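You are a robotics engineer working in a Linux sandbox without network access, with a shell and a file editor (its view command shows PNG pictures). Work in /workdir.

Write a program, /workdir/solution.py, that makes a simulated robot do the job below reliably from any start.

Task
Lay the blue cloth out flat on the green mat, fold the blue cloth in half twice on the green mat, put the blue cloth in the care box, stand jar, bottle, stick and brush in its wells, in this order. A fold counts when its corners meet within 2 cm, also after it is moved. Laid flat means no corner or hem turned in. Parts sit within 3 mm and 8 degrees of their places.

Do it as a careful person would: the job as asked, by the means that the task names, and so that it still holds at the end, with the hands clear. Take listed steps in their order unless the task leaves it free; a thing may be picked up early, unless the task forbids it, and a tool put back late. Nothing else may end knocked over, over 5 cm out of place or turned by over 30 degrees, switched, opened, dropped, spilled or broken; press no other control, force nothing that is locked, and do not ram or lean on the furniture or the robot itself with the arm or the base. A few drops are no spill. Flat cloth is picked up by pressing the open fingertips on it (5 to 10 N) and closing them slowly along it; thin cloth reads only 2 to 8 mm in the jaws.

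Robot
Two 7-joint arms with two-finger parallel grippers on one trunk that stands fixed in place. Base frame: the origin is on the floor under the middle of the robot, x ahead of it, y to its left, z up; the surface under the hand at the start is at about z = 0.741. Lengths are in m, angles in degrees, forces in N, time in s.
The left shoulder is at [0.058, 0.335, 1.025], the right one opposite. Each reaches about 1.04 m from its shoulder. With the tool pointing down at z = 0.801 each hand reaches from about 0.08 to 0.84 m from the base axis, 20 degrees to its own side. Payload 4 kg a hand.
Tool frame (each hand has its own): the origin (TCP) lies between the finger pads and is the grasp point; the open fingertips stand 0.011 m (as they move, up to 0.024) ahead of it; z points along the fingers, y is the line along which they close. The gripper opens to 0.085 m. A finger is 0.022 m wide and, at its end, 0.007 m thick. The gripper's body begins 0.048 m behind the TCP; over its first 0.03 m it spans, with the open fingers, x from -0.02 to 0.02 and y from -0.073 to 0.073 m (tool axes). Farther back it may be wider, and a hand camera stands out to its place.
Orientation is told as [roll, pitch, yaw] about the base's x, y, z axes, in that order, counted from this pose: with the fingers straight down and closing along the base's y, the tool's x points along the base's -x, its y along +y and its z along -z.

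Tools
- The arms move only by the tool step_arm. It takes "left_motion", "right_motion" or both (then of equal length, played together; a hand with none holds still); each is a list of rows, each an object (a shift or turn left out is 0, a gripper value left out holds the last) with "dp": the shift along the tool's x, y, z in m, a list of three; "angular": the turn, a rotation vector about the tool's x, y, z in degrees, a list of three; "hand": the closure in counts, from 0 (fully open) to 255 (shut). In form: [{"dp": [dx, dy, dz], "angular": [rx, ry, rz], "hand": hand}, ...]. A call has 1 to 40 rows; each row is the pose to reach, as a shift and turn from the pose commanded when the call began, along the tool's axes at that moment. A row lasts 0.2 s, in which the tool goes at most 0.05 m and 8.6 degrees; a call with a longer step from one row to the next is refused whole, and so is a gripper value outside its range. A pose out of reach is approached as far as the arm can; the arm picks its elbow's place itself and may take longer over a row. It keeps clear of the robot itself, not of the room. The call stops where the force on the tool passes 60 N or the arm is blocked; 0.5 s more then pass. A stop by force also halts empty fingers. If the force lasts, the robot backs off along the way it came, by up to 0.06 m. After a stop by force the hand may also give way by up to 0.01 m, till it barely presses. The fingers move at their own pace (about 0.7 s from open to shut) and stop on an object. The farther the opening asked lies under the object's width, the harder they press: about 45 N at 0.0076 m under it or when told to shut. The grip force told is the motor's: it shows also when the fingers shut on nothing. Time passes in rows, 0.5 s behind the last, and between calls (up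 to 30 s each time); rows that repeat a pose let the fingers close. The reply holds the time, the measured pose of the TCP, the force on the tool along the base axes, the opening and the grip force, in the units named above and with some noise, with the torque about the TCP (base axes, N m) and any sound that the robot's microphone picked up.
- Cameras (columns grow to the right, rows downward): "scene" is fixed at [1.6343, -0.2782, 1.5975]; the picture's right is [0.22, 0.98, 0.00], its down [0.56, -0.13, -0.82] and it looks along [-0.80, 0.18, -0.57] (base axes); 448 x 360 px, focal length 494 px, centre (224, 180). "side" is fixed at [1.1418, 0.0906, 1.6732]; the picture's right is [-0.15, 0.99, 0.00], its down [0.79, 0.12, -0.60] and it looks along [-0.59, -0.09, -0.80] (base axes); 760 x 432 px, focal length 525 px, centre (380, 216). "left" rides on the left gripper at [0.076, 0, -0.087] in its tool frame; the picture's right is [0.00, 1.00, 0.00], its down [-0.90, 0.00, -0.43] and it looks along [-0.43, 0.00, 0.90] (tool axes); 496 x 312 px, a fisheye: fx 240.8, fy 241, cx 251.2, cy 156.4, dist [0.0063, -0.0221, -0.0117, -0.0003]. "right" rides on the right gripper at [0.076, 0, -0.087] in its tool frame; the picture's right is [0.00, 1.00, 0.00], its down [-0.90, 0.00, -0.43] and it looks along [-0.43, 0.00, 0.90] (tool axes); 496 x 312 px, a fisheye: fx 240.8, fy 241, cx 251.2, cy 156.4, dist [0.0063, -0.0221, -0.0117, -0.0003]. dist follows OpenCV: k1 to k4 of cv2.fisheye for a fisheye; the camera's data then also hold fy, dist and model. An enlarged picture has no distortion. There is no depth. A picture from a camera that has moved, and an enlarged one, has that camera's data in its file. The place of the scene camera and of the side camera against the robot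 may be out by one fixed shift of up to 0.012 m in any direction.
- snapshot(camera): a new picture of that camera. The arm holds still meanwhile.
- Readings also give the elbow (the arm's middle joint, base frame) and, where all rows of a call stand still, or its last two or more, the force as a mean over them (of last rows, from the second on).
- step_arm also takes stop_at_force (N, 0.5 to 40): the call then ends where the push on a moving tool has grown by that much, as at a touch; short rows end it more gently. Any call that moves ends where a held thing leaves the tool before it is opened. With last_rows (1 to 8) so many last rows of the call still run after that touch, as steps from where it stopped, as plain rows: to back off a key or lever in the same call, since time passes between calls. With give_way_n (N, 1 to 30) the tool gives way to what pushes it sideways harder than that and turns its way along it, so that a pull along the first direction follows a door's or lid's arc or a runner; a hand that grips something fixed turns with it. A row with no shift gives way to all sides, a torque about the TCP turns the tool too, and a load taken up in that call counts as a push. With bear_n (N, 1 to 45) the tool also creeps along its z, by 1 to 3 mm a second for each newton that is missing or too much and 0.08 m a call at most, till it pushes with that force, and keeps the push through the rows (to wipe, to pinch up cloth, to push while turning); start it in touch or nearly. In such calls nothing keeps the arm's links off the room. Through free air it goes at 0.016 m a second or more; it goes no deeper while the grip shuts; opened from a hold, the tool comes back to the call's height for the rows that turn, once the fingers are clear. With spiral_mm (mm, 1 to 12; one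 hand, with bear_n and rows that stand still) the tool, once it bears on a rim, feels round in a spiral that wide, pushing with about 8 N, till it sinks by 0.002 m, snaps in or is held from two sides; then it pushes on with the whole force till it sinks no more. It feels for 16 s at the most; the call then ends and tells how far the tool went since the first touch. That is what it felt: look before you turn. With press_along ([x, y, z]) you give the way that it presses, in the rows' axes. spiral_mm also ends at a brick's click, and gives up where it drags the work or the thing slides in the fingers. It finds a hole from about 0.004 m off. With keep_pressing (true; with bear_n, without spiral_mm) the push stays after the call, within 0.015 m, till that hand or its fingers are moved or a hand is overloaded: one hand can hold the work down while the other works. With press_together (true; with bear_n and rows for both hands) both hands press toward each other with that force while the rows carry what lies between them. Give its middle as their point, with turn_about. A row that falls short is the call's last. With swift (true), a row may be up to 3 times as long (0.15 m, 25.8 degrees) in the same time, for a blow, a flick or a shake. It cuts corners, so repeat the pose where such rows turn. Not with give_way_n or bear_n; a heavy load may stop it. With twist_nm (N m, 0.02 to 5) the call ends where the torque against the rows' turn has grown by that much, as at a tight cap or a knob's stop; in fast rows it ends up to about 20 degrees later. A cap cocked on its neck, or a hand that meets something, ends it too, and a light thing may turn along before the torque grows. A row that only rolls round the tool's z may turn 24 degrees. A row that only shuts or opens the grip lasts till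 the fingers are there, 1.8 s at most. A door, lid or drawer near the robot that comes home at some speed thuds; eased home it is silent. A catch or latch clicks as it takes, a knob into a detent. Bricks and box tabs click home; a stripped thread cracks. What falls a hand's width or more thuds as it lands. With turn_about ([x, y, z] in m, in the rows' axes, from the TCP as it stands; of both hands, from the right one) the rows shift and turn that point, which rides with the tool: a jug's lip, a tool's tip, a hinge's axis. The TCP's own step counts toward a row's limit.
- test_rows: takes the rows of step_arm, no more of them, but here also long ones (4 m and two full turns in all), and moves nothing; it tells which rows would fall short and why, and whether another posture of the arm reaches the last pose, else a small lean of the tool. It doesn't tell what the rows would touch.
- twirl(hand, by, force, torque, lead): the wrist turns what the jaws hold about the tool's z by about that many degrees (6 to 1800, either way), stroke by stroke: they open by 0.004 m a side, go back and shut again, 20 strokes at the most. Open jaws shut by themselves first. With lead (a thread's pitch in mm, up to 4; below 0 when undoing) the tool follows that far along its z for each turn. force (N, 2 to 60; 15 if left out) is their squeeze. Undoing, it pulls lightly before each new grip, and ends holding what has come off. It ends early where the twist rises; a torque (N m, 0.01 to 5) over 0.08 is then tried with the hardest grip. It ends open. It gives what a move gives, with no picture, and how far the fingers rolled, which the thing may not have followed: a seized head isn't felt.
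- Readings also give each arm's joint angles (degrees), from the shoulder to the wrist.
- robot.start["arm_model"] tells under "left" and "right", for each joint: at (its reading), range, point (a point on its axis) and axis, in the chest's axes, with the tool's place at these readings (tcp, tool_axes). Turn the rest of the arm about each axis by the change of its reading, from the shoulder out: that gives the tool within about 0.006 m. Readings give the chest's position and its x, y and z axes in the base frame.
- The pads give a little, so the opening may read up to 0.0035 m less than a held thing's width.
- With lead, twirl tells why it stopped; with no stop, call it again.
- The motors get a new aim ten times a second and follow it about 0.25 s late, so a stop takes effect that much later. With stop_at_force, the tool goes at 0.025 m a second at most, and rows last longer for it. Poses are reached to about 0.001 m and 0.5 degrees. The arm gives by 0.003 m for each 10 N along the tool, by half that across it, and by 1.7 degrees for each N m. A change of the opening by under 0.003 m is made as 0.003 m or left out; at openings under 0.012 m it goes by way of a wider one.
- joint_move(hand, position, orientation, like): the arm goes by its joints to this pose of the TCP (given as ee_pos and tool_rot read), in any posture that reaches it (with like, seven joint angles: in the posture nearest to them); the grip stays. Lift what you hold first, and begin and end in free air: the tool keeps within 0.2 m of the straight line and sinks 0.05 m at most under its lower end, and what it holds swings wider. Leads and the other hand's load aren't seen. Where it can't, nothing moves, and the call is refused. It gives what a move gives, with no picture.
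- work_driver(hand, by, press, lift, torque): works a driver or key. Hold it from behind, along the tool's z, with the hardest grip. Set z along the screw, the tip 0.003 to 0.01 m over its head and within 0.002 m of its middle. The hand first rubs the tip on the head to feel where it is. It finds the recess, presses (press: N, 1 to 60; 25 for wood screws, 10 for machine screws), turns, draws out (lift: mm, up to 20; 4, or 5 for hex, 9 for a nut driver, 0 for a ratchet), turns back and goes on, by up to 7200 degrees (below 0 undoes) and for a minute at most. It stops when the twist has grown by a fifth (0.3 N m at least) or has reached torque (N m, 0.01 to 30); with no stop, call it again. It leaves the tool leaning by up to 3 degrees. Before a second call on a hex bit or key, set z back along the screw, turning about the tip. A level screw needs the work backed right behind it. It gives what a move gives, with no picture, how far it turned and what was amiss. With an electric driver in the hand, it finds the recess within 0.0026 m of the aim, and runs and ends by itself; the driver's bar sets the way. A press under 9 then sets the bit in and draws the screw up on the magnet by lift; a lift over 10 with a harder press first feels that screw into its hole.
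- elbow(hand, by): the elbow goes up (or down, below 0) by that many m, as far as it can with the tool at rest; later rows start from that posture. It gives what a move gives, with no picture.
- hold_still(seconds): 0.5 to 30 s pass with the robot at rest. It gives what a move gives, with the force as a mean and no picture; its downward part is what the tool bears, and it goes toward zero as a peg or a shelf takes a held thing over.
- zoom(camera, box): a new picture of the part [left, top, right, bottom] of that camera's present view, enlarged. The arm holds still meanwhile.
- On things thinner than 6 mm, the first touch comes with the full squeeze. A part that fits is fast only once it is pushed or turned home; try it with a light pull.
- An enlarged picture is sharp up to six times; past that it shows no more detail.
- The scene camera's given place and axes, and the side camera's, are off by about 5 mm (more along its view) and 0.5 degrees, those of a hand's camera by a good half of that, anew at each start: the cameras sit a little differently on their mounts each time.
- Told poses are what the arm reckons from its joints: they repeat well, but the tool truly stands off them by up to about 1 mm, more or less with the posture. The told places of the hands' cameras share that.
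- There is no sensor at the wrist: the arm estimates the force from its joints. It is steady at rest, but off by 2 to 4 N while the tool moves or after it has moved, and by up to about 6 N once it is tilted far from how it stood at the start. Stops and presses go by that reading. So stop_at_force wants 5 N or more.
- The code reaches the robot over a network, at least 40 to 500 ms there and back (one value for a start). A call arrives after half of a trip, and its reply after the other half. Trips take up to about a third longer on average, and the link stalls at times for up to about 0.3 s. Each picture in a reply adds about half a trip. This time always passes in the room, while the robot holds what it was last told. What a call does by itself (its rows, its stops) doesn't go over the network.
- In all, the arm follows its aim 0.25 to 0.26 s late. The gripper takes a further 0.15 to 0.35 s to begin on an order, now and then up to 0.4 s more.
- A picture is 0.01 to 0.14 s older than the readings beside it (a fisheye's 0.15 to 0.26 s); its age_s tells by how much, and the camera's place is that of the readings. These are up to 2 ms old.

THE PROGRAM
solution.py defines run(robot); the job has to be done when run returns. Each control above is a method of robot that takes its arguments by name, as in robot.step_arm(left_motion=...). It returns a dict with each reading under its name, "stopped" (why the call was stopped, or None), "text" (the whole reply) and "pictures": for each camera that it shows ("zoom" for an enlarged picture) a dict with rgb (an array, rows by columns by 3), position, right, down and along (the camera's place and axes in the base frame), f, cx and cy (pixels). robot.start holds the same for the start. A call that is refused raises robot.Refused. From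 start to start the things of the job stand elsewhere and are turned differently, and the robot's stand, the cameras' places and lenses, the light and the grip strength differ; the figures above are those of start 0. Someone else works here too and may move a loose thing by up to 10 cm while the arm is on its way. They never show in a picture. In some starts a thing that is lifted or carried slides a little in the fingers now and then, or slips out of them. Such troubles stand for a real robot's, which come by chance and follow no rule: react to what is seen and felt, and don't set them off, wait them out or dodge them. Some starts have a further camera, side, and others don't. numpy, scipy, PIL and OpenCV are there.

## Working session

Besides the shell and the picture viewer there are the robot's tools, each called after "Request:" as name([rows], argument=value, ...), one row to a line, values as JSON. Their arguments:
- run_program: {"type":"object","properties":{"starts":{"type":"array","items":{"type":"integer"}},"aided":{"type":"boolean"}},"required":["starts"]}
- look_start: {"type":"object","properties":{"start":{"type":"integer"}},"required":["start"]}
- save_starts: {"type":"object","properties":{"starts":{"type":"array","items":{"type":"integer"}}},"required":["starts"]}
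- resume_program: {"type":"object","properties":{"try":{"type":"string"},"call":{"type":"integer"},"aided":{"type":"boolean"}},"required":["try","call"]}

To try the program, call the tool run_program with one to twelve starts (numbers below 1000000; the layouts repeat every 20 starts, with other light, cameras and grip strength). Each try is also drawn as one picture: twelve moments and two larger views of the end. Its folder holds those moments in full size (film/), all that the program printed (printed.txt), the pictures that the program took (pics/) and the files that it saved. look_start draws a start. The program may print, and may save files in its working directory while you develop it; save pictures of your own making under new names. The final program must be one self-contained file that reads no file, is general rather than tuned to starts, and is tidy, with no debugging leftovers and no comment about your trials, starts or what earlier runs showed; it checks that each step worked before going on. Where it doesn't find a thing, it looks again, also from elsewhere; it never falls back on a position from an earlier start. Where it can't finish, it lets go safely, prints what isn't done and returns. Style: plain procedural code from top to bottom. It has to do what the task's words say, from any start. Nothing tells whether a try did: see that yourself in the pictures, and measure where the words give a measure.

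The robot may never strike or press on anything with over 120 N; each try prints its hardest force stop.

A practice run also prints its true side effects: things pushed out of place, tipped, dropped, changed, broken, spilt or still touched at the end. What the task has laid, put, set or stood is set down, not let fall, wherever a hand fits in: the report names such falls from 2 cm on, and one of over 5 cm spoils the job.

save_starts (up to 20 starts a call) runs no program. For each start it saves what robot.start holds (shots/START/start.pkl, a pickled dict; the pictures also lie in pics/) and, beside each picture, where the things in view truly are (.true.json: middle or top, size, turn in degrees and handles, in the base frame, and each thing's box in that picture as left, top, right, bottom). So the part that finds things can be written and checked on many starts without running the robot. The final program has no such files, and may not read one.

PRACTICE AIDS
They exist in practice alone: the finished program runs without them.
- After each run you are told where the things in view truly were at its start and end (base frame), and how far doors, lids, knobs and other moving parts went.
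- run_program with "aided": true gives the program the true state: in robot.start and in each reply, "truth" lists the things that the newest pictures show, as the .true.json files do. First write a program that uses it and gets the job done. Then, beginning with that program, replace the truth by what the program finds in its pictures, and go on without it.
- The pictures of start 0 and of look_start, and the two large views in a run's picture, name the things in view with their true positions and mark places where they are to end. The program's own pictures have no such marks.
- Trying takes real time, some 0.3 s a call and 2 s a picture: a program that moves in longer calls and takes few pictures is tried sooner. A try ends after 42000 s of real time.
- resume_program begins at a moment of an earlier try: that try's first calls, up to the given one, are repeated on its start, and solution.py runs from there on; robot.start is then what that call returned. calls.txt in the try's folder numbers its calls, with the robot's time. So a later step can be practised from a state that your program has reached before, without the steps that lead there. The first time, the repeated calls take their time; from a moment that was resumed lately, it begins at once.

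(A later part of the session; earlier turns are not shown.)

Request:
run_program(starts=[0,8,10,15,1,2,5,6,13,14,19,12], aided=true)

```text
start 0: the program ran to its end; ended at 84 s after 49 calls; force stops 0; side effects: none; picture: runs/020_start0/film.png
truly, at the start (base frame, m): blue cloth middle [0.78, 0.292, 0.759], its own corners [[0.661, 0.288, 0.741], [0.763, 0.268, 0.741], [0.91, 0.366, 0.741], [0.758, 0.218, 0.741]], 27% lying open; green mat top [0.61, 0.0, 0.741], turned -90.0 degrees; care box top [0.615, -0.345, 0.746], turned -90.0 degrees; polish jar middle [0.505, 0.228, 0.764], turned 25.0 degrees; dip bottle middle [0.521, 0.35, 0.777], turned 100.0 degrees; rouge stick middle [0.405, 0.465, 0.769], turned -119.0 degrees; dusting brush middle [0.518, 0.285, 0.777], turned -69.0 degrees; walnut care box middle [0.58, -0.345, 0.755], turned -90.0 degrees
truly, at the end (base frame, m): blue cloth middle [0.78, 0.292, 0.759], its own corners [[0.661, 0.288, 0.741], [0.763, 0.268, 0.741], [0.91, 0.366, 0.741], [0.758, 0.218, 0.741]], 27% lying open; green mat top [0.61, 0.0, 0.741], turned -90.0 degrees; care box top [0.615, -0.345, 0.746], turned -90.0 degrees; polish jar middle [0.505, 0.228, 0.764], turned 25.0 degrees; dip bottle middle [0.521, 0.35, 0.777], turned 100.0 degrees; rouge stick middle [0.405, 0.465, 0.769], turned -119.0 degrees; dusting brush middle [0.518, 0.285, 0.777], turned -69.0 degrees; walnut care box middle [0.58, -0.345, 0.755], turned -90.0 degrees
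[ 0.6106598  -0.00071127] True
True
[] 83.8

start 8: the program ran to its end; ended at 85 s after 49 calls; force stops 0; side effects: none; picture: runs/020_start8/film.png
truly, at the start (base frame, m): blue cloth middle [0.659, 0.123, 0.759], its own corners [[0.548, 0.148, 0.741], [0.644, 0.109, 0.741], [0.791, 0.177, 0.741], [0.623, 0.043, 0.742]], 29% lying open; green mat top [0.51, -0.15, 0.741], turned -90.0 degrees; care box top [0.515, -0.495, 0.746], turned -90.0 degrees; polish jar middle [0.332, 0.242, 0.763], turned 135.0 degrees; dip bottle middle [0.407, 0.249, 0.777], turned -65.0 degrees; rouge stick middle [0.376, 0.109, 0.769], turned 44.0 degrees; dusting brush middle [0.351, 0.154, 0.777], turned -10.0 degrees; walnut care box middle [0.48, -0.495, 0.755], turned -90.0 degrees
truly, at the end (base frame, m): blue cloth middle [0.659, 0.123, 0.759], its own corners [[0.548, 0.148, 0.741], [0.644, 0.109, 0.741], [0.791, 0.177, 0.741], [0.623, 0.043, 0.742]], 29% lying open; green mat top [0.51, -0.15, 0.741], turned -90.0 degrees; care box top [0.515, -0.495, 0.746], turned -90.0 degrees; polish jar middle [0.332, 0.242, 0.763], turned 135.0 degrees; dip bottle middle [0.407, 0.249, 0.777], turned -65.0 degrees; rouge stick middle [0.376, 0.109, 0.769], turned 44.0 degrees; dusting brush middle [0.351, 0.154, 0.777], turned -10.0 degrees; walnut care box middle [0.48, -0.495, 0.755], turned -90.0 degrees
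[ 0.50945391 -0.15047454] True
True
[] 84.5

start 10: the program ran to its end; ended at 94 s after 49 calls; force stops 0; side effects: none; picture: runs/020_start10/film.png
truly, at the start (base frame, m): blue cloth middle [0.833, 0.165, 0.76], its own corners [[0.727, 0.224, 0.741], [0.81, 0.17, 0.741], [0.972, 0.124, 0.741], [0.776, 0.123, 0.741]], 28% lying open; green mat top [0.71, -0.1, 0.741], turned -90.0 degrees; care box top [0.715, -0.445, 0.746], turned -90.0 degrees; polish jar middle [0.667, 0.325, 0.763], turned 136.0 degrees; dip bottle middle [0.539, 0.364, 0.777], turned -157.0 degrees; rouge stick middle [0.6, 0.279, 0.769], turned -126.0 degrees; dusting brush middle [0.598, 0.155, 0.777], turned 33.0 degrees; walnut care box middle [0.68, -0.445, 0.755], turned -90.0 degrees
truly, at the end (base frame, m): blue cloth middle [0.833, 0.165, 0.76], its own corners [[0.727, 0.224, 0.741], [0.81, 0.17, 0.741], [0.972, 0.124, 0.741], [0.776, 0.123, 0.741]], 28% lying open; green mat top [0.71, -0.1, 0.741], turned -90.0 degrees; care box top [0.715, -0.445, 0.746], turned -90.0 degrees; polish jar middle [0.667, 0.325, 0.763], turned 136.0 degrees; dip bottle middle [0.539, 0.364, 0.777], turned -157.0 degrees; rouge stick middle [0.6, 0.279, 0.769], turned -126.0 degrees; dusting brush middle [0.598, 0.155, 0.777], turned 33.0 degrees; walnut care box middle [0.68, -0.445, 0.755], turned -90.0 degrees
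  ! 21.4 knead/bear stopped in row 8 (left hand): the held thing left the tool; the comman 
[ 0.70986646 -0.10155162] True
True
[] 94.3

start 15: the program ran to its end; ended at 86 s after 49 calls; force stops 0; side effects: none; picture: runs/020_start15/film.png
truly, at the start (base frame, m): blue cloth middle [0.669, 0.289, 0.757], its own corners [[0.546, 0.298, 0.741], [0.644, 0.286, 0.741], [0.816, 0.35, 0.741], [0.64, 0.222, 0.741]], 27% lying open; green mat top [0.51, 0.0, 0.741], turned -90.0 degrees; care box top [0.515, -0.345, 0.746], turned -90.0 degrees; polish jar middle [0.366, 0.422, 0.763], turned 30.0 degrees; dip bottle middle [0.473, 0.307, 0.777], turned -124.0 degrees; rouge stick middle [0.308, 0.346, 0.769], turned -153.0 degrees; dusting brush middle [0.321, 0.244, 0.777], turned -41.0 degrees
truly, at the end (base frame, m): blue cloth middle [0.669, 0.289, 0.757], its own corners [[0.546, 0.298, 0.741], [0.644, 0.286, 0.741], [0.816, 0.35, 0.741], [0.64, 0.222, 0.741]], 27% lying open; green mat top [0.51, 0.0, 0.741], turned -90.0 degrees; care box top [0.515, -0.345, 0.746], turned -90.0 degrees; polish jar middle [0.366, 0.422, 0.763], turned 30.0 degrees; dip bottle middle [0.473, 0.307, 0.777], turned -124.0 degrees; rouge stick middle [0.308, 0.346, 0.769], turned -153.0 degrees; dusting brush middle [0.321, 0.244, 0.777], turned -41.0 degrees; walnut care box middle [0.48, -0.345, 0.755], turned -90.0 degrees
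[5.10800506e-01 9.18632335e-05] True
  ! 54.4 survey_box/look_round stopped in row 10 (right hand): the arm was blocked; the commanded pos 
  ! 60.3 guarded/survey_box stopped in row 6 (right hand): the arm was blocked (upper arm on somet 
  ! 62.5 guarded/survey_box stopped in row 3 (right hand): the arm was blocked (upper arm on somet 
  ! 71.6 knead/bear stopped in row 9 (right hand): the held thing left the tool; the comma 
True
[] 86.2

start 1: the program ran to its end; ended at 217 s after 121 calls; force stops 0; side effects: none; picture: runs/020_start1/film.png
truly, at the start (base frame, m): blue cloth middle [0.753, 0.34, 0.758], its own corners [[0.637, 0.357, 0.741], [0.737, 0.341, 0.741], [0.877, 0.406, 0.741], [0.726, 0.272, 0.741]], 26% lying open; green mat top [0.61, 0.05, 0.741], turned -90.0 degrees; care box top [0.615, -0.295, 0.746], turned -90.0 degrees; polish jar middle [0.519, 0.359, 0.763], turned 53.0 degrees; dip bottle middle [0.66, 0.492, 0.777], turned -113.0 degrees; rouge stick middle [0.456, 0.497, 0.769], turned 116.0 degrees; dusting brush middle [0.512, 0.42, 0.777], turned 12.0 degrees; walnut care box middle [0.58, -0.295, 0.755], turned -90.0 degrees
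truly, at the end (base frame, m): blue cloth middle [0.753, 0.34, 0.758], its own corners [[0.637, 0.357, 0.741], [0.737, 0.341, 0.741], [0.877, 0.406, 0.741], [0.726, 0.272, 0.741]], 26% lying open; green mat top [0.61, 0.05, 0.741], turned -90.0 degrees; care box top [0.615, -0.295, 0.746], turned -90.0 degrees; polish jar middle [0.519, 0.359, 0.763], turned 53.0 degrees; dip bottle middle [0.477, -0.283, 0.787], turned -114.0 degrees; rouge stick middle [0.544, -0.238, 0.759], turned -1.0 degrees; dusting brush middle [0.512, 0.42, 0.777], turned 12.0 degrees; walnut care box middle [0.58, -0.295, 0.755], turned -90.0 degrees
  ! 117.9 stand_in_well/put_in_well stopped in row 8 (right hand): the arm was blocked (upper arm on somet 
  ! 120.6 stand_in_well/put_in_well stopped in row 4 (right hand): the arm was blocked (upper arm on somet 
  ! 124.7 stand_in_well/put_in_well stopped in row 4 (right hand): the arm was blocked (upper arm on somet 
  ! 151.2 stand_in_well/put_in_well stopped in row 9 (right hand): the held thing left the tool; the comma 
stand_in_well 216.7 the stick could not be stood in its well
['bottle'] 216.7

start 2: the program ran to its end; ended at 168 s after 114 calls; force stops 0; side effects: none; picture: runs/020_start2/film.png
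truly, at the start (base frame, m): blue cloth middle [0.689, 0.198, 0.759], its own corners [[0.575, 0.231, 0.741], [0.663, 0.201, 0.74], [0.843, 0.229, 0.741], [0.653, 0.122, 0.741]], 28% lying open; green mat top [0.56, -0.1, 0.741], turned -90.0 degrees; care box top [0.565, -0.445, 0.746], turned -90.0 degrees; polish jar middle [0.515, 0.188, 0.763], turned 91.0 degrees; dip bottle middle [0.401, 0.339, 0.777], turned 24.0 degrees; rouge stick middle [0.5, 0.245, 0.769], turned 130.0 degrees; dusting brush middle [0.446, 0.227, 0.777], turned -143.0 degrees
truly, at the end (base frame, m): blue cloth middle [0.689, 0.198, 0.759], its own corners [[0.575, 0.231, 0.741], [0.663, 0.201, 0.74], [0.843, 0.229, 0.741], [0.653, 0.122, 0.741]], 28% lying open; green mat top [0.56, -0.1, 0.741], turned -90.0 degrees; care box top [0.565, -0.445, 0.746], turned -90.0 degrees; polish jar middle [0.425, -0.372, 0.773], turned 96.0 degrees; dip bottle middle [0.401, 0.339, 0.777], turned 24.0 degrees; rouge stick middle [0.5, 0.245, 0.769], turned 130.0 degrees; dusting brush middle [0.493, 0.119, 0.751], turned -141.0 degrees; walnut care box middle [0.53, -0.445, 0.755], turned -90.0 degrees
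  ! 87.6 stand_in_well/stand stopped in row 8 (left hand): the held thing left the tool; the comman 
stand_in_well 167.9 the brush could not be stood in its well
['jar'] 167.9

start 5: the program ran to its end; ended at 330 s after 174 calls; force stops 0; side effects: none; picture: runs/020_start5/film.png
truly, at the start (base frame, m): blue cloth middle [0.675, 0.167, 0.761], its own corners [[0.562, 0.206, 0.741], [0.654, 0.179, 0.74], [0.805, 0.167, 0.741], [0.638, 0.085, 0.742]], 28% lying open; green mat top [0.51, -0.1, 0.741], turned -90.0 degrees; care box top [0.515, -0.445, 0.746], turned -90.0 degrees; polish jar middle [0.404, 0.166, 0.763], turned -88.0 degrees; dip bottle middle [0.346, 0.23, 0.777], turned 8.0 degrees; rouge stick middle [0.535, 0.307, 0.769], turned 68.0 degrees; dusting brush middle [0.335, 0.286, 0.777], turned -109.0 degrees; walnut care box middle [0.48, -0.445, 0.755], turned -90.0 degrees
truly, at the end (base frame, m): blue cloth middle [0.675, 0.167, 0.761], its own corners [[0.562, 0.206, 0.741], [0.654, 0.179, 0.74], [0.805, 0.167, 0.741], [0.638, 0.085, 0.742]], 28% lying open; green mat top [0.51, -0.1, 0.741], turned -90.0 degrees; care box top [0.515, -0.445, 0.746], turned -90.0 degrees; polish jar middle [0.404, 0.166, 0.763], turned -88.0 degrees; dip bottle middle [0.48, -0.05, 0.779], turned 8.0 degrees; rouge stick middle [0.52, -0.079, 0.754], turned 49.0 degrees; dusting brush middle [0.335, 0.286, 0.777], turned -109.0 degrees; walnut care box middle [0.48, -0.445, 0.755], turned -90.0 degrees
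  ! 20.3 guarded/survey_box stopped in row 5 (right hand): the arm was blocked (upper arm on somet 
  ! 22.7 guarded/survey_box stopped in row 3 (right hand): the arm was blocked (upper arm on somet 
  ! 67.1 stand_in_well/put_in_well stopped in row 9 (right hand): the arm was blocked (upper arm on somet 
  ! 96.2 stand_in_well/put_in_well stopped in row 9 (right hand): the arm was blocked (upper arm on somet 
  ! 125.4 stand_in_well/put_in_well stopped in row 9 (right hand): the arm was blocked (upper arm on somet 
  ! 154.7 stand_in_well/put_in_well stopped in row 9 (right hand): the arm was blocked (upper arm on somet 
  ! 183.7 stand_in_well/put_in_well stopped in row 9 (right hand): the arm was blocked (upper arm on somet 
  ! 213.5 stand_in_well/put_in_well stopped in row 9 (right hand): the arm was blocked (upper arm on somet 
  ! 242.2 stand_in_well/put_in_well stopped in row 9 (right hand): the arm was blocked (upper arm on somet 
stand_in_well 251.3 the bottle could not be stood in its well
  ! 253.7 stand_in_well/reach_over stopped in row 8 (right hand): the arm was blocked; the commanded pose 
  ! 271.5 stand_in_well/reach_over stopped in row 3 (right hand): the arm was blocked (upper arm on somet 
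  ! 289.9 reach_over/look_round stopped in row 3 (right hand): the arm was blocked (upper arm on somet 
stand_in_well 329.6 the stick could not be stood in its well
[] 329.6

start 6: the program ran to its end; ended at 242 s after 126 calls; force stops 0; side effects: none; picture: runs/020_start6/film.png
truly, at the start (base frame, m): blue cloth middle [0.674, 0.183, 0.755], its own corners [[0.549, 0.17, 0.743], [0.65, 0.178, 0.741], [0.818, 0.254, 0.741], [0.642, 0.12, 0.741]], 27% lying open; green mat top [0.56, -0.1, 0.741], turned -90.0 degrees; care box top [0.565, -0.445, 0.746], turned -90.0 degrees; polish jar middle [0.378, 0.197, 0.763], turned -167.0 degrees; dip bottle middle [0.388, 0.259, 0.777], turned -66.0 degrees; rouge stick middle [0.548, 0.151, 0.769], turned 75.0 degrees; dusting brush middle [0.593, 0.341, 0.777], turned 109.0 degrees; walnut care box middle [0.53, -0.445, 0.755], turned -90.0 degrees
truly, at the end (base frame, m): blue cloth middle [0.674, 0.183, 0.755], its own corners [[0.549, 0.17, 0.743], [0.65, 0.178, 0.741], [0.818, 0.254, 0.741], [0.642, 0.12, 0.741]], 27% lying open; green mat top [0.56, -0.1, 0.741], turned -90.0 degrees; care box top [0.565, -0.445, 0.746], turned -90.0 degrees; polish jar middle [0.426, -0.374, 0.773], turned -163.0 degrees; dip bottle middle [0.388, 0.259, 0.777], turned -66.0 degrees; rouge stick middle [0.548, 0.151, 0.769], turned 75.0 degrees; dusting brush middle [0.425, -0.527, 0.787], turned 109.0 degrees; walnut care box middle [0.53, -0.445, 0.755], turned -90.0 degrees
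stand_in_well 240.7 the brush could not be stood in its well
['jar'] 240.7

start 13: the program ran to its end; ended at 229 s after 112 calls; force stops 0; side effects: none; picture: runs/020_start13/film.png
truly, at the start (base frame, m): blue cloth middle [0.749, 0.252, 0.758], its own corners [[0.657, 0.335, 0.748], [0.724, 0.258, 0.74], [0.906, 0.21, 0.741], [0.673, 0.228, 0.744]], 30% lying open; green mat top [0.61, 0.0, 0.741], turned -90.0 degrees; care box top [0.615, -0.345, 0.746], turned -90.0 degrees; polish jar middle [0.689, 0.389, 0.763], turned -101.0 degrees; dip bottle middle [0.574, 0.256, 0.777], turned 81.0 degrees; rouge stick middle [0.492, 0.294, 0.769], turned -165.0 degrees; dusting brush middle [0.452, 0.439, 0.777], turned 69.0 degrees; walnut care box middle [0.58, -0.345, 0.755], turned -90.0 degrees
truly, at the end (base frame, m): blue cloth middle [0.749, 0.252, 0.758], its own corners [[0.657, 0.335, 0.748], [0.724, 0.258, 0.74], [0.906, 0.21, 0.741], [0.673, 0.228, 0.744]], 30% lying open; green mat top [0.61, 0.0, 0.741], turned -90.0 degrees; care box top [0.615, -0.345, 0.746], turned -90.0 degrees; polish jar middle [0.689, 0.389, 0.763], turned -101.0 degrees; dip bottle middle [0.475, -0.332, 0.787], turned 77.0 degrees; rouge stick middle [0.477, -0.382, 0.779], turned -170.0 degrees; dusting brush middle [0.452, 0.439, 0.777], turned 69.0 degrees; walnut care box middle [0.58, -0.345, 0.755], turned -90.0 degrees
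  ! 72.2 stand_in_well/put_in_well stopped in row 10 (right hand): the arm was blocked (upper arm on some 
  ! 156.2 stand_in_well/put_in_well stopped in row 12 (right hand): the arm was blocked (upper arm on some 
  ! 158.6 stand_in_well/put_in_well stopped in row 5 (right hand): the arm was blocked (upper arm on somet 
  ! 160.6 stand_in_well/put_in_well stopped in row 3 (right hand): the arm was blocked (upper arm on somet 
  ! 162.6 put_in_well/seat stopped in row 3 (right hand): the arm was blocked (upper arm on somet 
  ! 164.6 put_in_well/seat stopped in row 6 (right hand): the arm was blocked (upper arm on somet 
['bottle', 'stick'] 228.5

start 14: the program ran to its end; ended at 150 s after 100 calls; force stops 0; side effects: none; picture: runs/020_start14/film.png
truly, at the start (base frame, m): blue cloth middle [0.784, 0.129, 0.759], its own corners [[0.684, 0.187, 0.741], [0.757, 0.134, 0.741], [0.944, 0.111, 0.741], [0.74, 0.118, 0.755]], 24% lying open; green mat top [0.66, -0.1, 0.741], turned -90.0 degrees; care box top [0.665, -0.445, 0.746], turned -90.0 degrees; polish jar middle [0.49, 0.242, 0.763], turned -56.0 degrees; dip bottle middle [0.589, 0.166, 0.777], turned 71.0 degrees; rouge stick middle [0.728, 0.282, 0.769], turned 176.0 degrees; dusting brush middle [0.498, 0.157, 0.777], turned 17.0 degrees; walnut care box middle [0.63, -0.445, 0.755], turned -90.0 degrees
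truly, at the end (base frame, m): blue cloth middle [0.784, 0.129, 0.759], its own corners [[0.684, 0.187, 0.741], [0.757, 0.134, 0.741], [0.944, 0.111, 0.741], [0.74, 0.118, 0.755]], 24% lying open; green mat top [0.66, -0.1, 0.741], turned -90.0 degrees; care box top [0.665, -0.445, 0.746], turned -90.0 degrees; polish jar middle [0.526, -0.374, 0.773], turned -56.0 degrees; dip bottle middle [0.589, 0.166, 0.777], turned 71.0 degrees; rouge stick middle [0.728, 0.282, 0.769], turned 176.0 degrees; dusting brush middle [0.498, 0.157, 0.777], turned 17.0 degrees; walnut care box middle [0.63, -0.445, 0.755], turned -90.0 degrees
  ! 35.3 stand_in_well/stand stopped in row 5 (left hand): the held thing left the tool; the comman 
  ! 53.1 stand_in_well/stand stopped in row 6 (left hand): the held thing left the tool; the comman 
stand_in_well 149.5 the brush could not be stood in its well
['jar'] 149.5

start 19: the program ran to its end; ended at 172 s after 94 calls; force stops 0; side effects: none; picture: runs/020_start19/film.png
truly, at the start (base frame, m): blue cloth middle [0.799, 0.238, 0.756], its own corners [[0.698, 0.295, 0.741], [0.78, 0.246, 0.741], [0.955, 0.207, 0.741], [0.766, 0.155, 0.743]], 25% lying open; green mat top [0.66, 0.0, 0.741], turned -90.0 degrees; care box top [0.665, -0.345, 0.746], turned -90.0 degrees; polish jar middle [0.554, 0.43, 0.763], turned -158.0 degrees; dip bottle middle [0.68, 0.409, 0.777], turned 107.0 degrees; rouge stick middle [0.649, 0.263, 0.769], turned 64.0 degrees; dusting brush middle [0.485, 0.46, 0.777], turned -1.0 degrees
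truly, at the end (base frame, m): blue cloth middle [0.799, 0.238, 0.756], its own corners [[0.698, 0.295, 0.741], [0.78, 0.246, 0.741], [0.955, 0.207, 0.741], [0.766, 0.155, 0.743]], 25% lying open; green mat top [0.66, 0.0, 0.741], turned -90.0 degrees; care box top [0.665, -0.345, 0.746], turned -90.0 degrees; polish jar middle [0.554, 0.43, 0.763], turned -158.0 degrees; dip bottle middle [0.525, -0.332, 0.787], turned 102.0 degrees; rouge stick middle [0.527, -0.382, 0.779], turned 63.0 degrees; dusting brush middle [0.485, 0.46, 0.777], turned -1.0 degrees; walnut care box middle [0.63, -0.345, 0.755], turned -90.0 degrees
  ! 123.5 stand_in_well/put_in_well stopped in row 11 (right hand): the arm was blocked (upper arm on some 
  ! 125.3 stand_in_well/put_in_well stopped in row 3 (right hand): the arm was blocked (upper arm on somet 
['bottle', 'stick'] 171.8

start 12: the program ran to its end; ended at 202 s after 126 calls; force stops 0; side effects: none; picture: runs/020_start12/film.png
truly, at the start (base frame, m): blue cloth middle [0.713, 0.323, 0.759], its own corners [[0.598, 0.373, 0.741], [0.691, 0.337, 0.74], [0.861, 0.322, 0.741], [0.672, 0.295, 0.741]], 27% lying open; green mat top [0.61, 0.0, 0.741], turned -90.0 degrees; care box top [0.615, -0.345, 0.746], turned -90.0 degrees; polish jar middle [0.488, 0.265, 0.763], turned -58.0 degrees; dip bottle middle [0.478, 0.441, 0.777], turned 162.0 degrees; rouge stick middle [0.429, 0.347, 0.769], turned -129.0 degrees; dusting brush middle [0.505, 0.332, 0.777], turned -176.0 degrees; walnut care box middle [0.58, -0.345, 0.755], turned -90.0 degrees
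truly, at the end (base frame, m): blue cloth middle [0.713, 0.323, 0.759], its own corners [[0.598, 0.373, 0.741], [0.691, 0.337, 0.74], [0.861, 0.322, 0.741], [0.672, 0.295, 0.741]], 27% lying open; green mat top [0.61, 0.0, 0.741], turned -90.0 degrees; care box top [0.615, -0.345, 0.746], turned -90.0 degrees; polish jar middle [0.476, -0.273, 0.773], turned -60.0 degrees; dip bottle middle [0.478, 0.441, 0.777], turned 162.0 degrees; rouge stick middle [0.429, 0.347, 0.769], turned -129.0 degrees; dusting brush middle [0.505, 0.332, 0.777], turned -176.0 degrees; walnut care box middle [0.58, -0.345, 0.755], turned -90.0 degrees
stand_in_well 201.4 the brush could not be stood in its well
['jar'] 201.4
```

```bash
cd /workdir; cat runs/020_start5/calls.txt | sed -n 1,40p | cut -c1-260; for s in 1 2 5 6 12 13 14 19; do echo == $s; cut -c1-170 runs/020_start$s/notes.txt | head -14; done
```

```text
1 2.9 s step_arm
2 3.2 s snapshot
3 3.6 s snapshot
4 6.5 s step_arm
5 6.7 s snapshot
6 7.1 s snapshot
7 10.0 s step_arm
8 10.3 s snapshot
9 10.7 s snapshot
10 14.3 s step_arm
11 14.6 s zoom
12 18.1 s step_arm
13 18.4 s zoom
14 20.3 s step_arm
15 20.5 s zoom
16 22.7 s step_arm
17 23.0 s zoom
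18 25.7 s step_arm
19 25.9 s zoom
20 29.6 s step_arm
21 29.9 s zoom
22 31.9 s step_arm
23 34.8 s step_arm
24 36.7 s step_arm
25 40.9 s step_arm
26 43.1 s step_arm
27 44.5 s step_arm
28 46.0 s step_arm
29 49.4 s step_arm
30 49.7 s zoom
31 51.7 s step_arm
32 54.6 s step_arm
33 56.6 s step_arm
34 58.2 s step_arm
35 60.9 s step_arm
36 62.2 s step_arm
37 63.8 s step_arm
38 67.1 s step_arm
39 67.4 s zoom
40 71.0 s step_arm
== 1
24.5 refined 12 [0.0001, -0.0009, -0.0011, -0.0026, 0.002, 0.0003, -0.0005, -0.0] 0.1531 [-0.1337, -0.2736, -0.1336, -0.3324, -0.1334, -0.3822, -0.1333, -0.4271]
38.8 take left bottle 0.0296 30.9 ([1.5, 0.3], 0.74, 0)
59.5 take right bottle 0.0296 30.4 ([0.6, -0.8], 0.741, 0)
72.8 aim bottle [0.0005, 0.0] [0.1003, -0.0997] ([0.3, -0.7], 0.778, 0) [1.7, 1.1]
76.7 down [-0.0, -0.0002, 0.0027] [-0.6, -1.6, 1.0]
80.6 in well bottle [0.0, -0.005] ([0.3, -0.7], 0.75, 0)
89.4 take left stick 0.0247 30.6 ([0.9, 0.5], 0.74, 0)
109.1 take right stick 0.0247 30.9 ([-0.0, -0.4], 0.741, 0)
142.7 take right stick 0.0247 31.0 ([0.8, -0.4], 0.741, 0)
== 2
19.2 refined 12 [-0.0003, 0.0012, 0.0003, 0.0067, 0.0003, -0.0001, -0.0, 0.0002] 0.199 [-0.1343, -0.2731, -0.1343, -0.332, -0.1344, -0.3819, -0.1345, -0.4268]
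31.6 take left jar 0.0435 35.5 ([0.4, -0.8], 0.74, 0)
48.6 take right jar 0.0435 35.3 ([2.4, 1.3], 0.741, 0)
61.6 aim jar [0.0, -0.0006] [0.1995, -0.3003] ([0.1, 1.4], 0.779, 0) [-0.1, 1.6]
65.2 down [-0.0001, -0.0002, 0.0019] [-0.1, 0.1, 1.8]
69.0 in well jar [-0.0012, 0.0] ([0.1, 1.4], 0.75, 0)
85.6 take left brush 0.0201 35.3 ([-3.1, -0.1], 0.74, 0)
105.1 take left brush 0.0 29.0 ([-43.6, 30.7], 0.738, 89)
115.2 take left brush 0.0 28.9 ([-44.9, 34.9], 0.738, 89)
125.2 take left brush 0.0 28.4 ([-45.1, 35.9], 0.738, 89)
135.2 take left brush 0.0 28.9 ([-46.2, 36.0], 0.738, 89)
145.0 take left brush 0.0 29.0 ([-45.0, 36.5], 0.738, 89)
155.1 take left brush 0.0 28.6 ([-44.9, 36.7], 0.738, 89)
165.2 take left brush 0.0 28.9 ([-45.6, 36.5], 0.738, 89)
== 5
22.7 refined 12 [-0.0, -0.0003, -0.0003, 0.0013, 0.0001, -0.0012, -0.0008, -0.0001] 0.0923 [-0.1328, -0.274, -0.1328, -0.3327, -0.1326, -0.3824, -0.1326, -0.4271]
36.7 take left bottle 0.0296 21.3 ([0.9, -0.3], 0.74, 0)
56.6 take right bottle 0.0296 21.5 ([1.6, 0.4], 0.742, 0)
85.8 take right bottle 0.0296 21.3 ([0.7, 0.3], 0.741, 1)
115.3 take right bottle 0.0292 22.2 ([1.7, 0.5], 0.741, 1)
144.4 take right bottle 0.0296 21.6 ([1.7, -0.6], 0.741, 0)
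173.4 take right bottle 0.0292 22.0 ([0.7, 0.7], 0.742, 0)
203.1 take right bottle 0.0292 21.9 ([1.2, 0.2], 0.741, 0)
232.7 take right bottle 0.0292 21.7 ([1.4, 1.0], 0.741, 0)
260.4 take left stick 0.0248 21.6 ([0.3, 0.1], 0.74, 0)
== 6
26.8 refined 12 [-0.0005, -0.0007, -0.0002, 0.0013, 0.0021, -0.0002, -0.0007, 0.0] 0.0976 [-0.1335, -0.2739, -0.1332, -0.3327, -0.1331, -0.3826, -0.1329, -0.4275]
42.5 take left jar 0.0433 22.8 ([0.0, -0.1], 0.74, 0)
62.4 take right jar 0.0 18.9 ([-62.3, 54.8], 0.741, 0)
84.0 take right jar 0.0435 22.8 ([0.1, -0.3], 0.741, 0)
100.6 aim jar [0.0002, 0.0004] [0.0003, -0.1] ([-0.2, 1.1], 0.779, 0) [1.2, 0.9]
104.5 down [0.0001, -0.0006, 0.0025] [0.2, -0.8, 0.4]
109.8 in well jar [0.0, -0.0025] ([-0.2, 0.1], 0.75, 0)
139.7 take left brush 0.02 23.1 ([-0.3, -0.2], 0.74, 1)
161.2 take right brush 0.02 22.4 ([-1.6, 0.7], 0.741, 0)
177.7 aim brush [-0.0002, 0.0003] [0.1984, 0.301] ([-0.0, 1.5], 0.778, 1) [1.0, -0.7]
181.8 down [-0.0, 0.0006, 0.0029] [-0.9, -0.9, 0.2]
186.8 in well brush [-0.0312, 0.0312] ([-1.0, 1.5], 0.75, 0)
== 12
21.6 refined 12 [-0.0001, -0.0007, -0.0005, -0.001, 0.0017, 0.0001, -0.0003, -0.0] 0.1009 [-0.1337, -0.2738, -0.1337, -0.3325, -0.1337, -0.3824, -0.1337, -0.4272]
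34.7 take left jar 0.0437 24.1 ([2.5, 0.6], 0.74, 0)
52.8 take right jar 0.0433 23.3 ([1.0, -0.1], 0.741, 0)
79.8 take left jar 0.0437 23.3 ([2.6, -1.5], 0.741, 0)
95.0 take right jar 0.0433 23.9 ([1.5, -0.7], 0.741, 0)
122.1 take left jar 0.0433 24.0 ([3.4, -1.8], 0.741, 0)
137.1 take right jar 0.0433 23.6 ([0.7, -0.5], 0.741, 0)
150.4 aim jar [-0.0004, 0.0] [-0.1003, 0.1998] ([0.0, -0.5], 0.779, 0) [1.0, 2.5]
154.2 down [0.0002, -0.0002, 0.0025] [-2.3, 0.4, 0.5]
158.2 in well jar [-0.0012, -0.0012] ([0.0, -0.5], 0.75, 0)
== 13
27.4 refined 12 [0.0014, 0.0013, -0.0005, 0.0065, -0.0038, -0.0007, -0.0011, 0.0] 0.2132 [-0.1356, -0.275, -0.135, -0.3336, -0.1346, -0.3835, -0.1343, -0.4284]
42.4 take left bottle 0.0295 27.2 ([0.1, -0.0], 0.74, 0)
62.5 take right bottle 0.0295 26.7 ([1.3, 1.1], 0.741, 0)
91.8 take right bottle 0.0293 26.6 ([1.3, 0.8], 0.742, 0)
106.7 aim bottle [-0.0001, -0.0004] [0.0, 0.0] ([0.0, 0.8], 0.778, 1) [1.0, -0.4]
110.5 down [0.0002, 0.0001, 0.0024] [-1.0, 0.7, 6.1]
115.7 in well bottle [0.0, -0.0025] ([0.0, 1.8], 0.75, 0)
125.7 take left stick 0.0248 27.0 ([1.0, 1.4], 0.74, 0)
146.2 take right stick 0.0248 27.0 ([1.2, 0.6], 0.742, 0)
164.6 aim stick [0.0442, 0.0331] [-0.8211, 0.2363] ([45.2, 34.0], 0.779, 0) [0.8, -0.8]
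167.7 down [0.0326, 0.034, 0.0232] [-0.7, -0.5, -1.4]
185.1 spiral [0.0329, 0.0303, 0.0218] None 
the right tool went since the first touch: [-0.0011, -0.0037, -0.0005]
the right upper arm leant on something, up to 68 N
== 14
21.0 refined 12 [-0.0, -0.0009, -0.0015, -0.0018, 0.0029, -0.0003, -0.0007, -0.0001] 0.128 [-0.134, -0.2731, -0.1339, -0.3318, -0.1338, -0.3816, -0.1337, -0.4265]
33.7 take left jar 0.0432 22.4 ([0.5, -0.5], 0.74, 0)
51.6 take left jar 0.0432 22.8 ([1.2, 0.4], 0.74, 0)
69.5 take left jar 0.0432 23.0 ([1.4, -0.2], 0.74, 0)
87.7 take right jar 0.0432 22.8 ([-0.9, -1.0], 0.741, 0)
101.5 aim jar [-0.0005, 0.0004] [-0.2002, 0.0997] ([-0.2, 0.0], 0.779, 0) [1.2, 2.0]
105.4 down [0.0, -0.0005, 0.0021] [-1.3, 1.4, 2.6]
109.8 in well jar [0.0, -0.0025] ([-0.2, -1.0], 0.75, 0)
== 19
24.7 refined 12 [0.0009, -0.0002, -0.0012, 0.0019, -0.0005, 0.0, -0.0012, 0.0001] 0.0915 [-0.1337, -0.2718, -0.1335, -0.3305, -0.1334, -0.3804, -0.1333, -0.4252]
40.0 take left bottle 0.0291 33.9 ([1.0, -0.3], 0.74, 0)
62.1 take right bottle 0.0297 34.6 ([1.9, -1.8], 0.741, 0)
76.5 aim bottle [0.0004, 0.0005] [0.0002, 0.1] ([0.1, -0.9], 0.779, 1) [0.9, 2.3]
80.5 down [-0.0002, 0.0005, 0.0017] [0.0, 1.1, 0.8]
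85.0 in well bottle [-0.0012, -0.0025] ([0.1, -0.9], 0.75, 0)
94.8 take left stick 0.0249 33.8 ([0.5, -0.0], 0.74, 0)
113.2 take right stick 0.0249 34.1 ([2.0, -1.4], 0.741, 0)
144.4 take right stick 0.0249 33.8 ([1.6, -1.4], 0.741, 0)
163.4 aim stick [-0.0002, -0.0008] [-0.2005, -0.2996] ([-0.8, -1.8], 0.779, 0) [0.8, 2.0]
167.4 down [0.0006, -0.0003, 0.0028] [0.0, -0.2, 0.4]
171.8 in well stick [0.0012, 0.0] ([1.2, -0.8], 0.75, 0)
```

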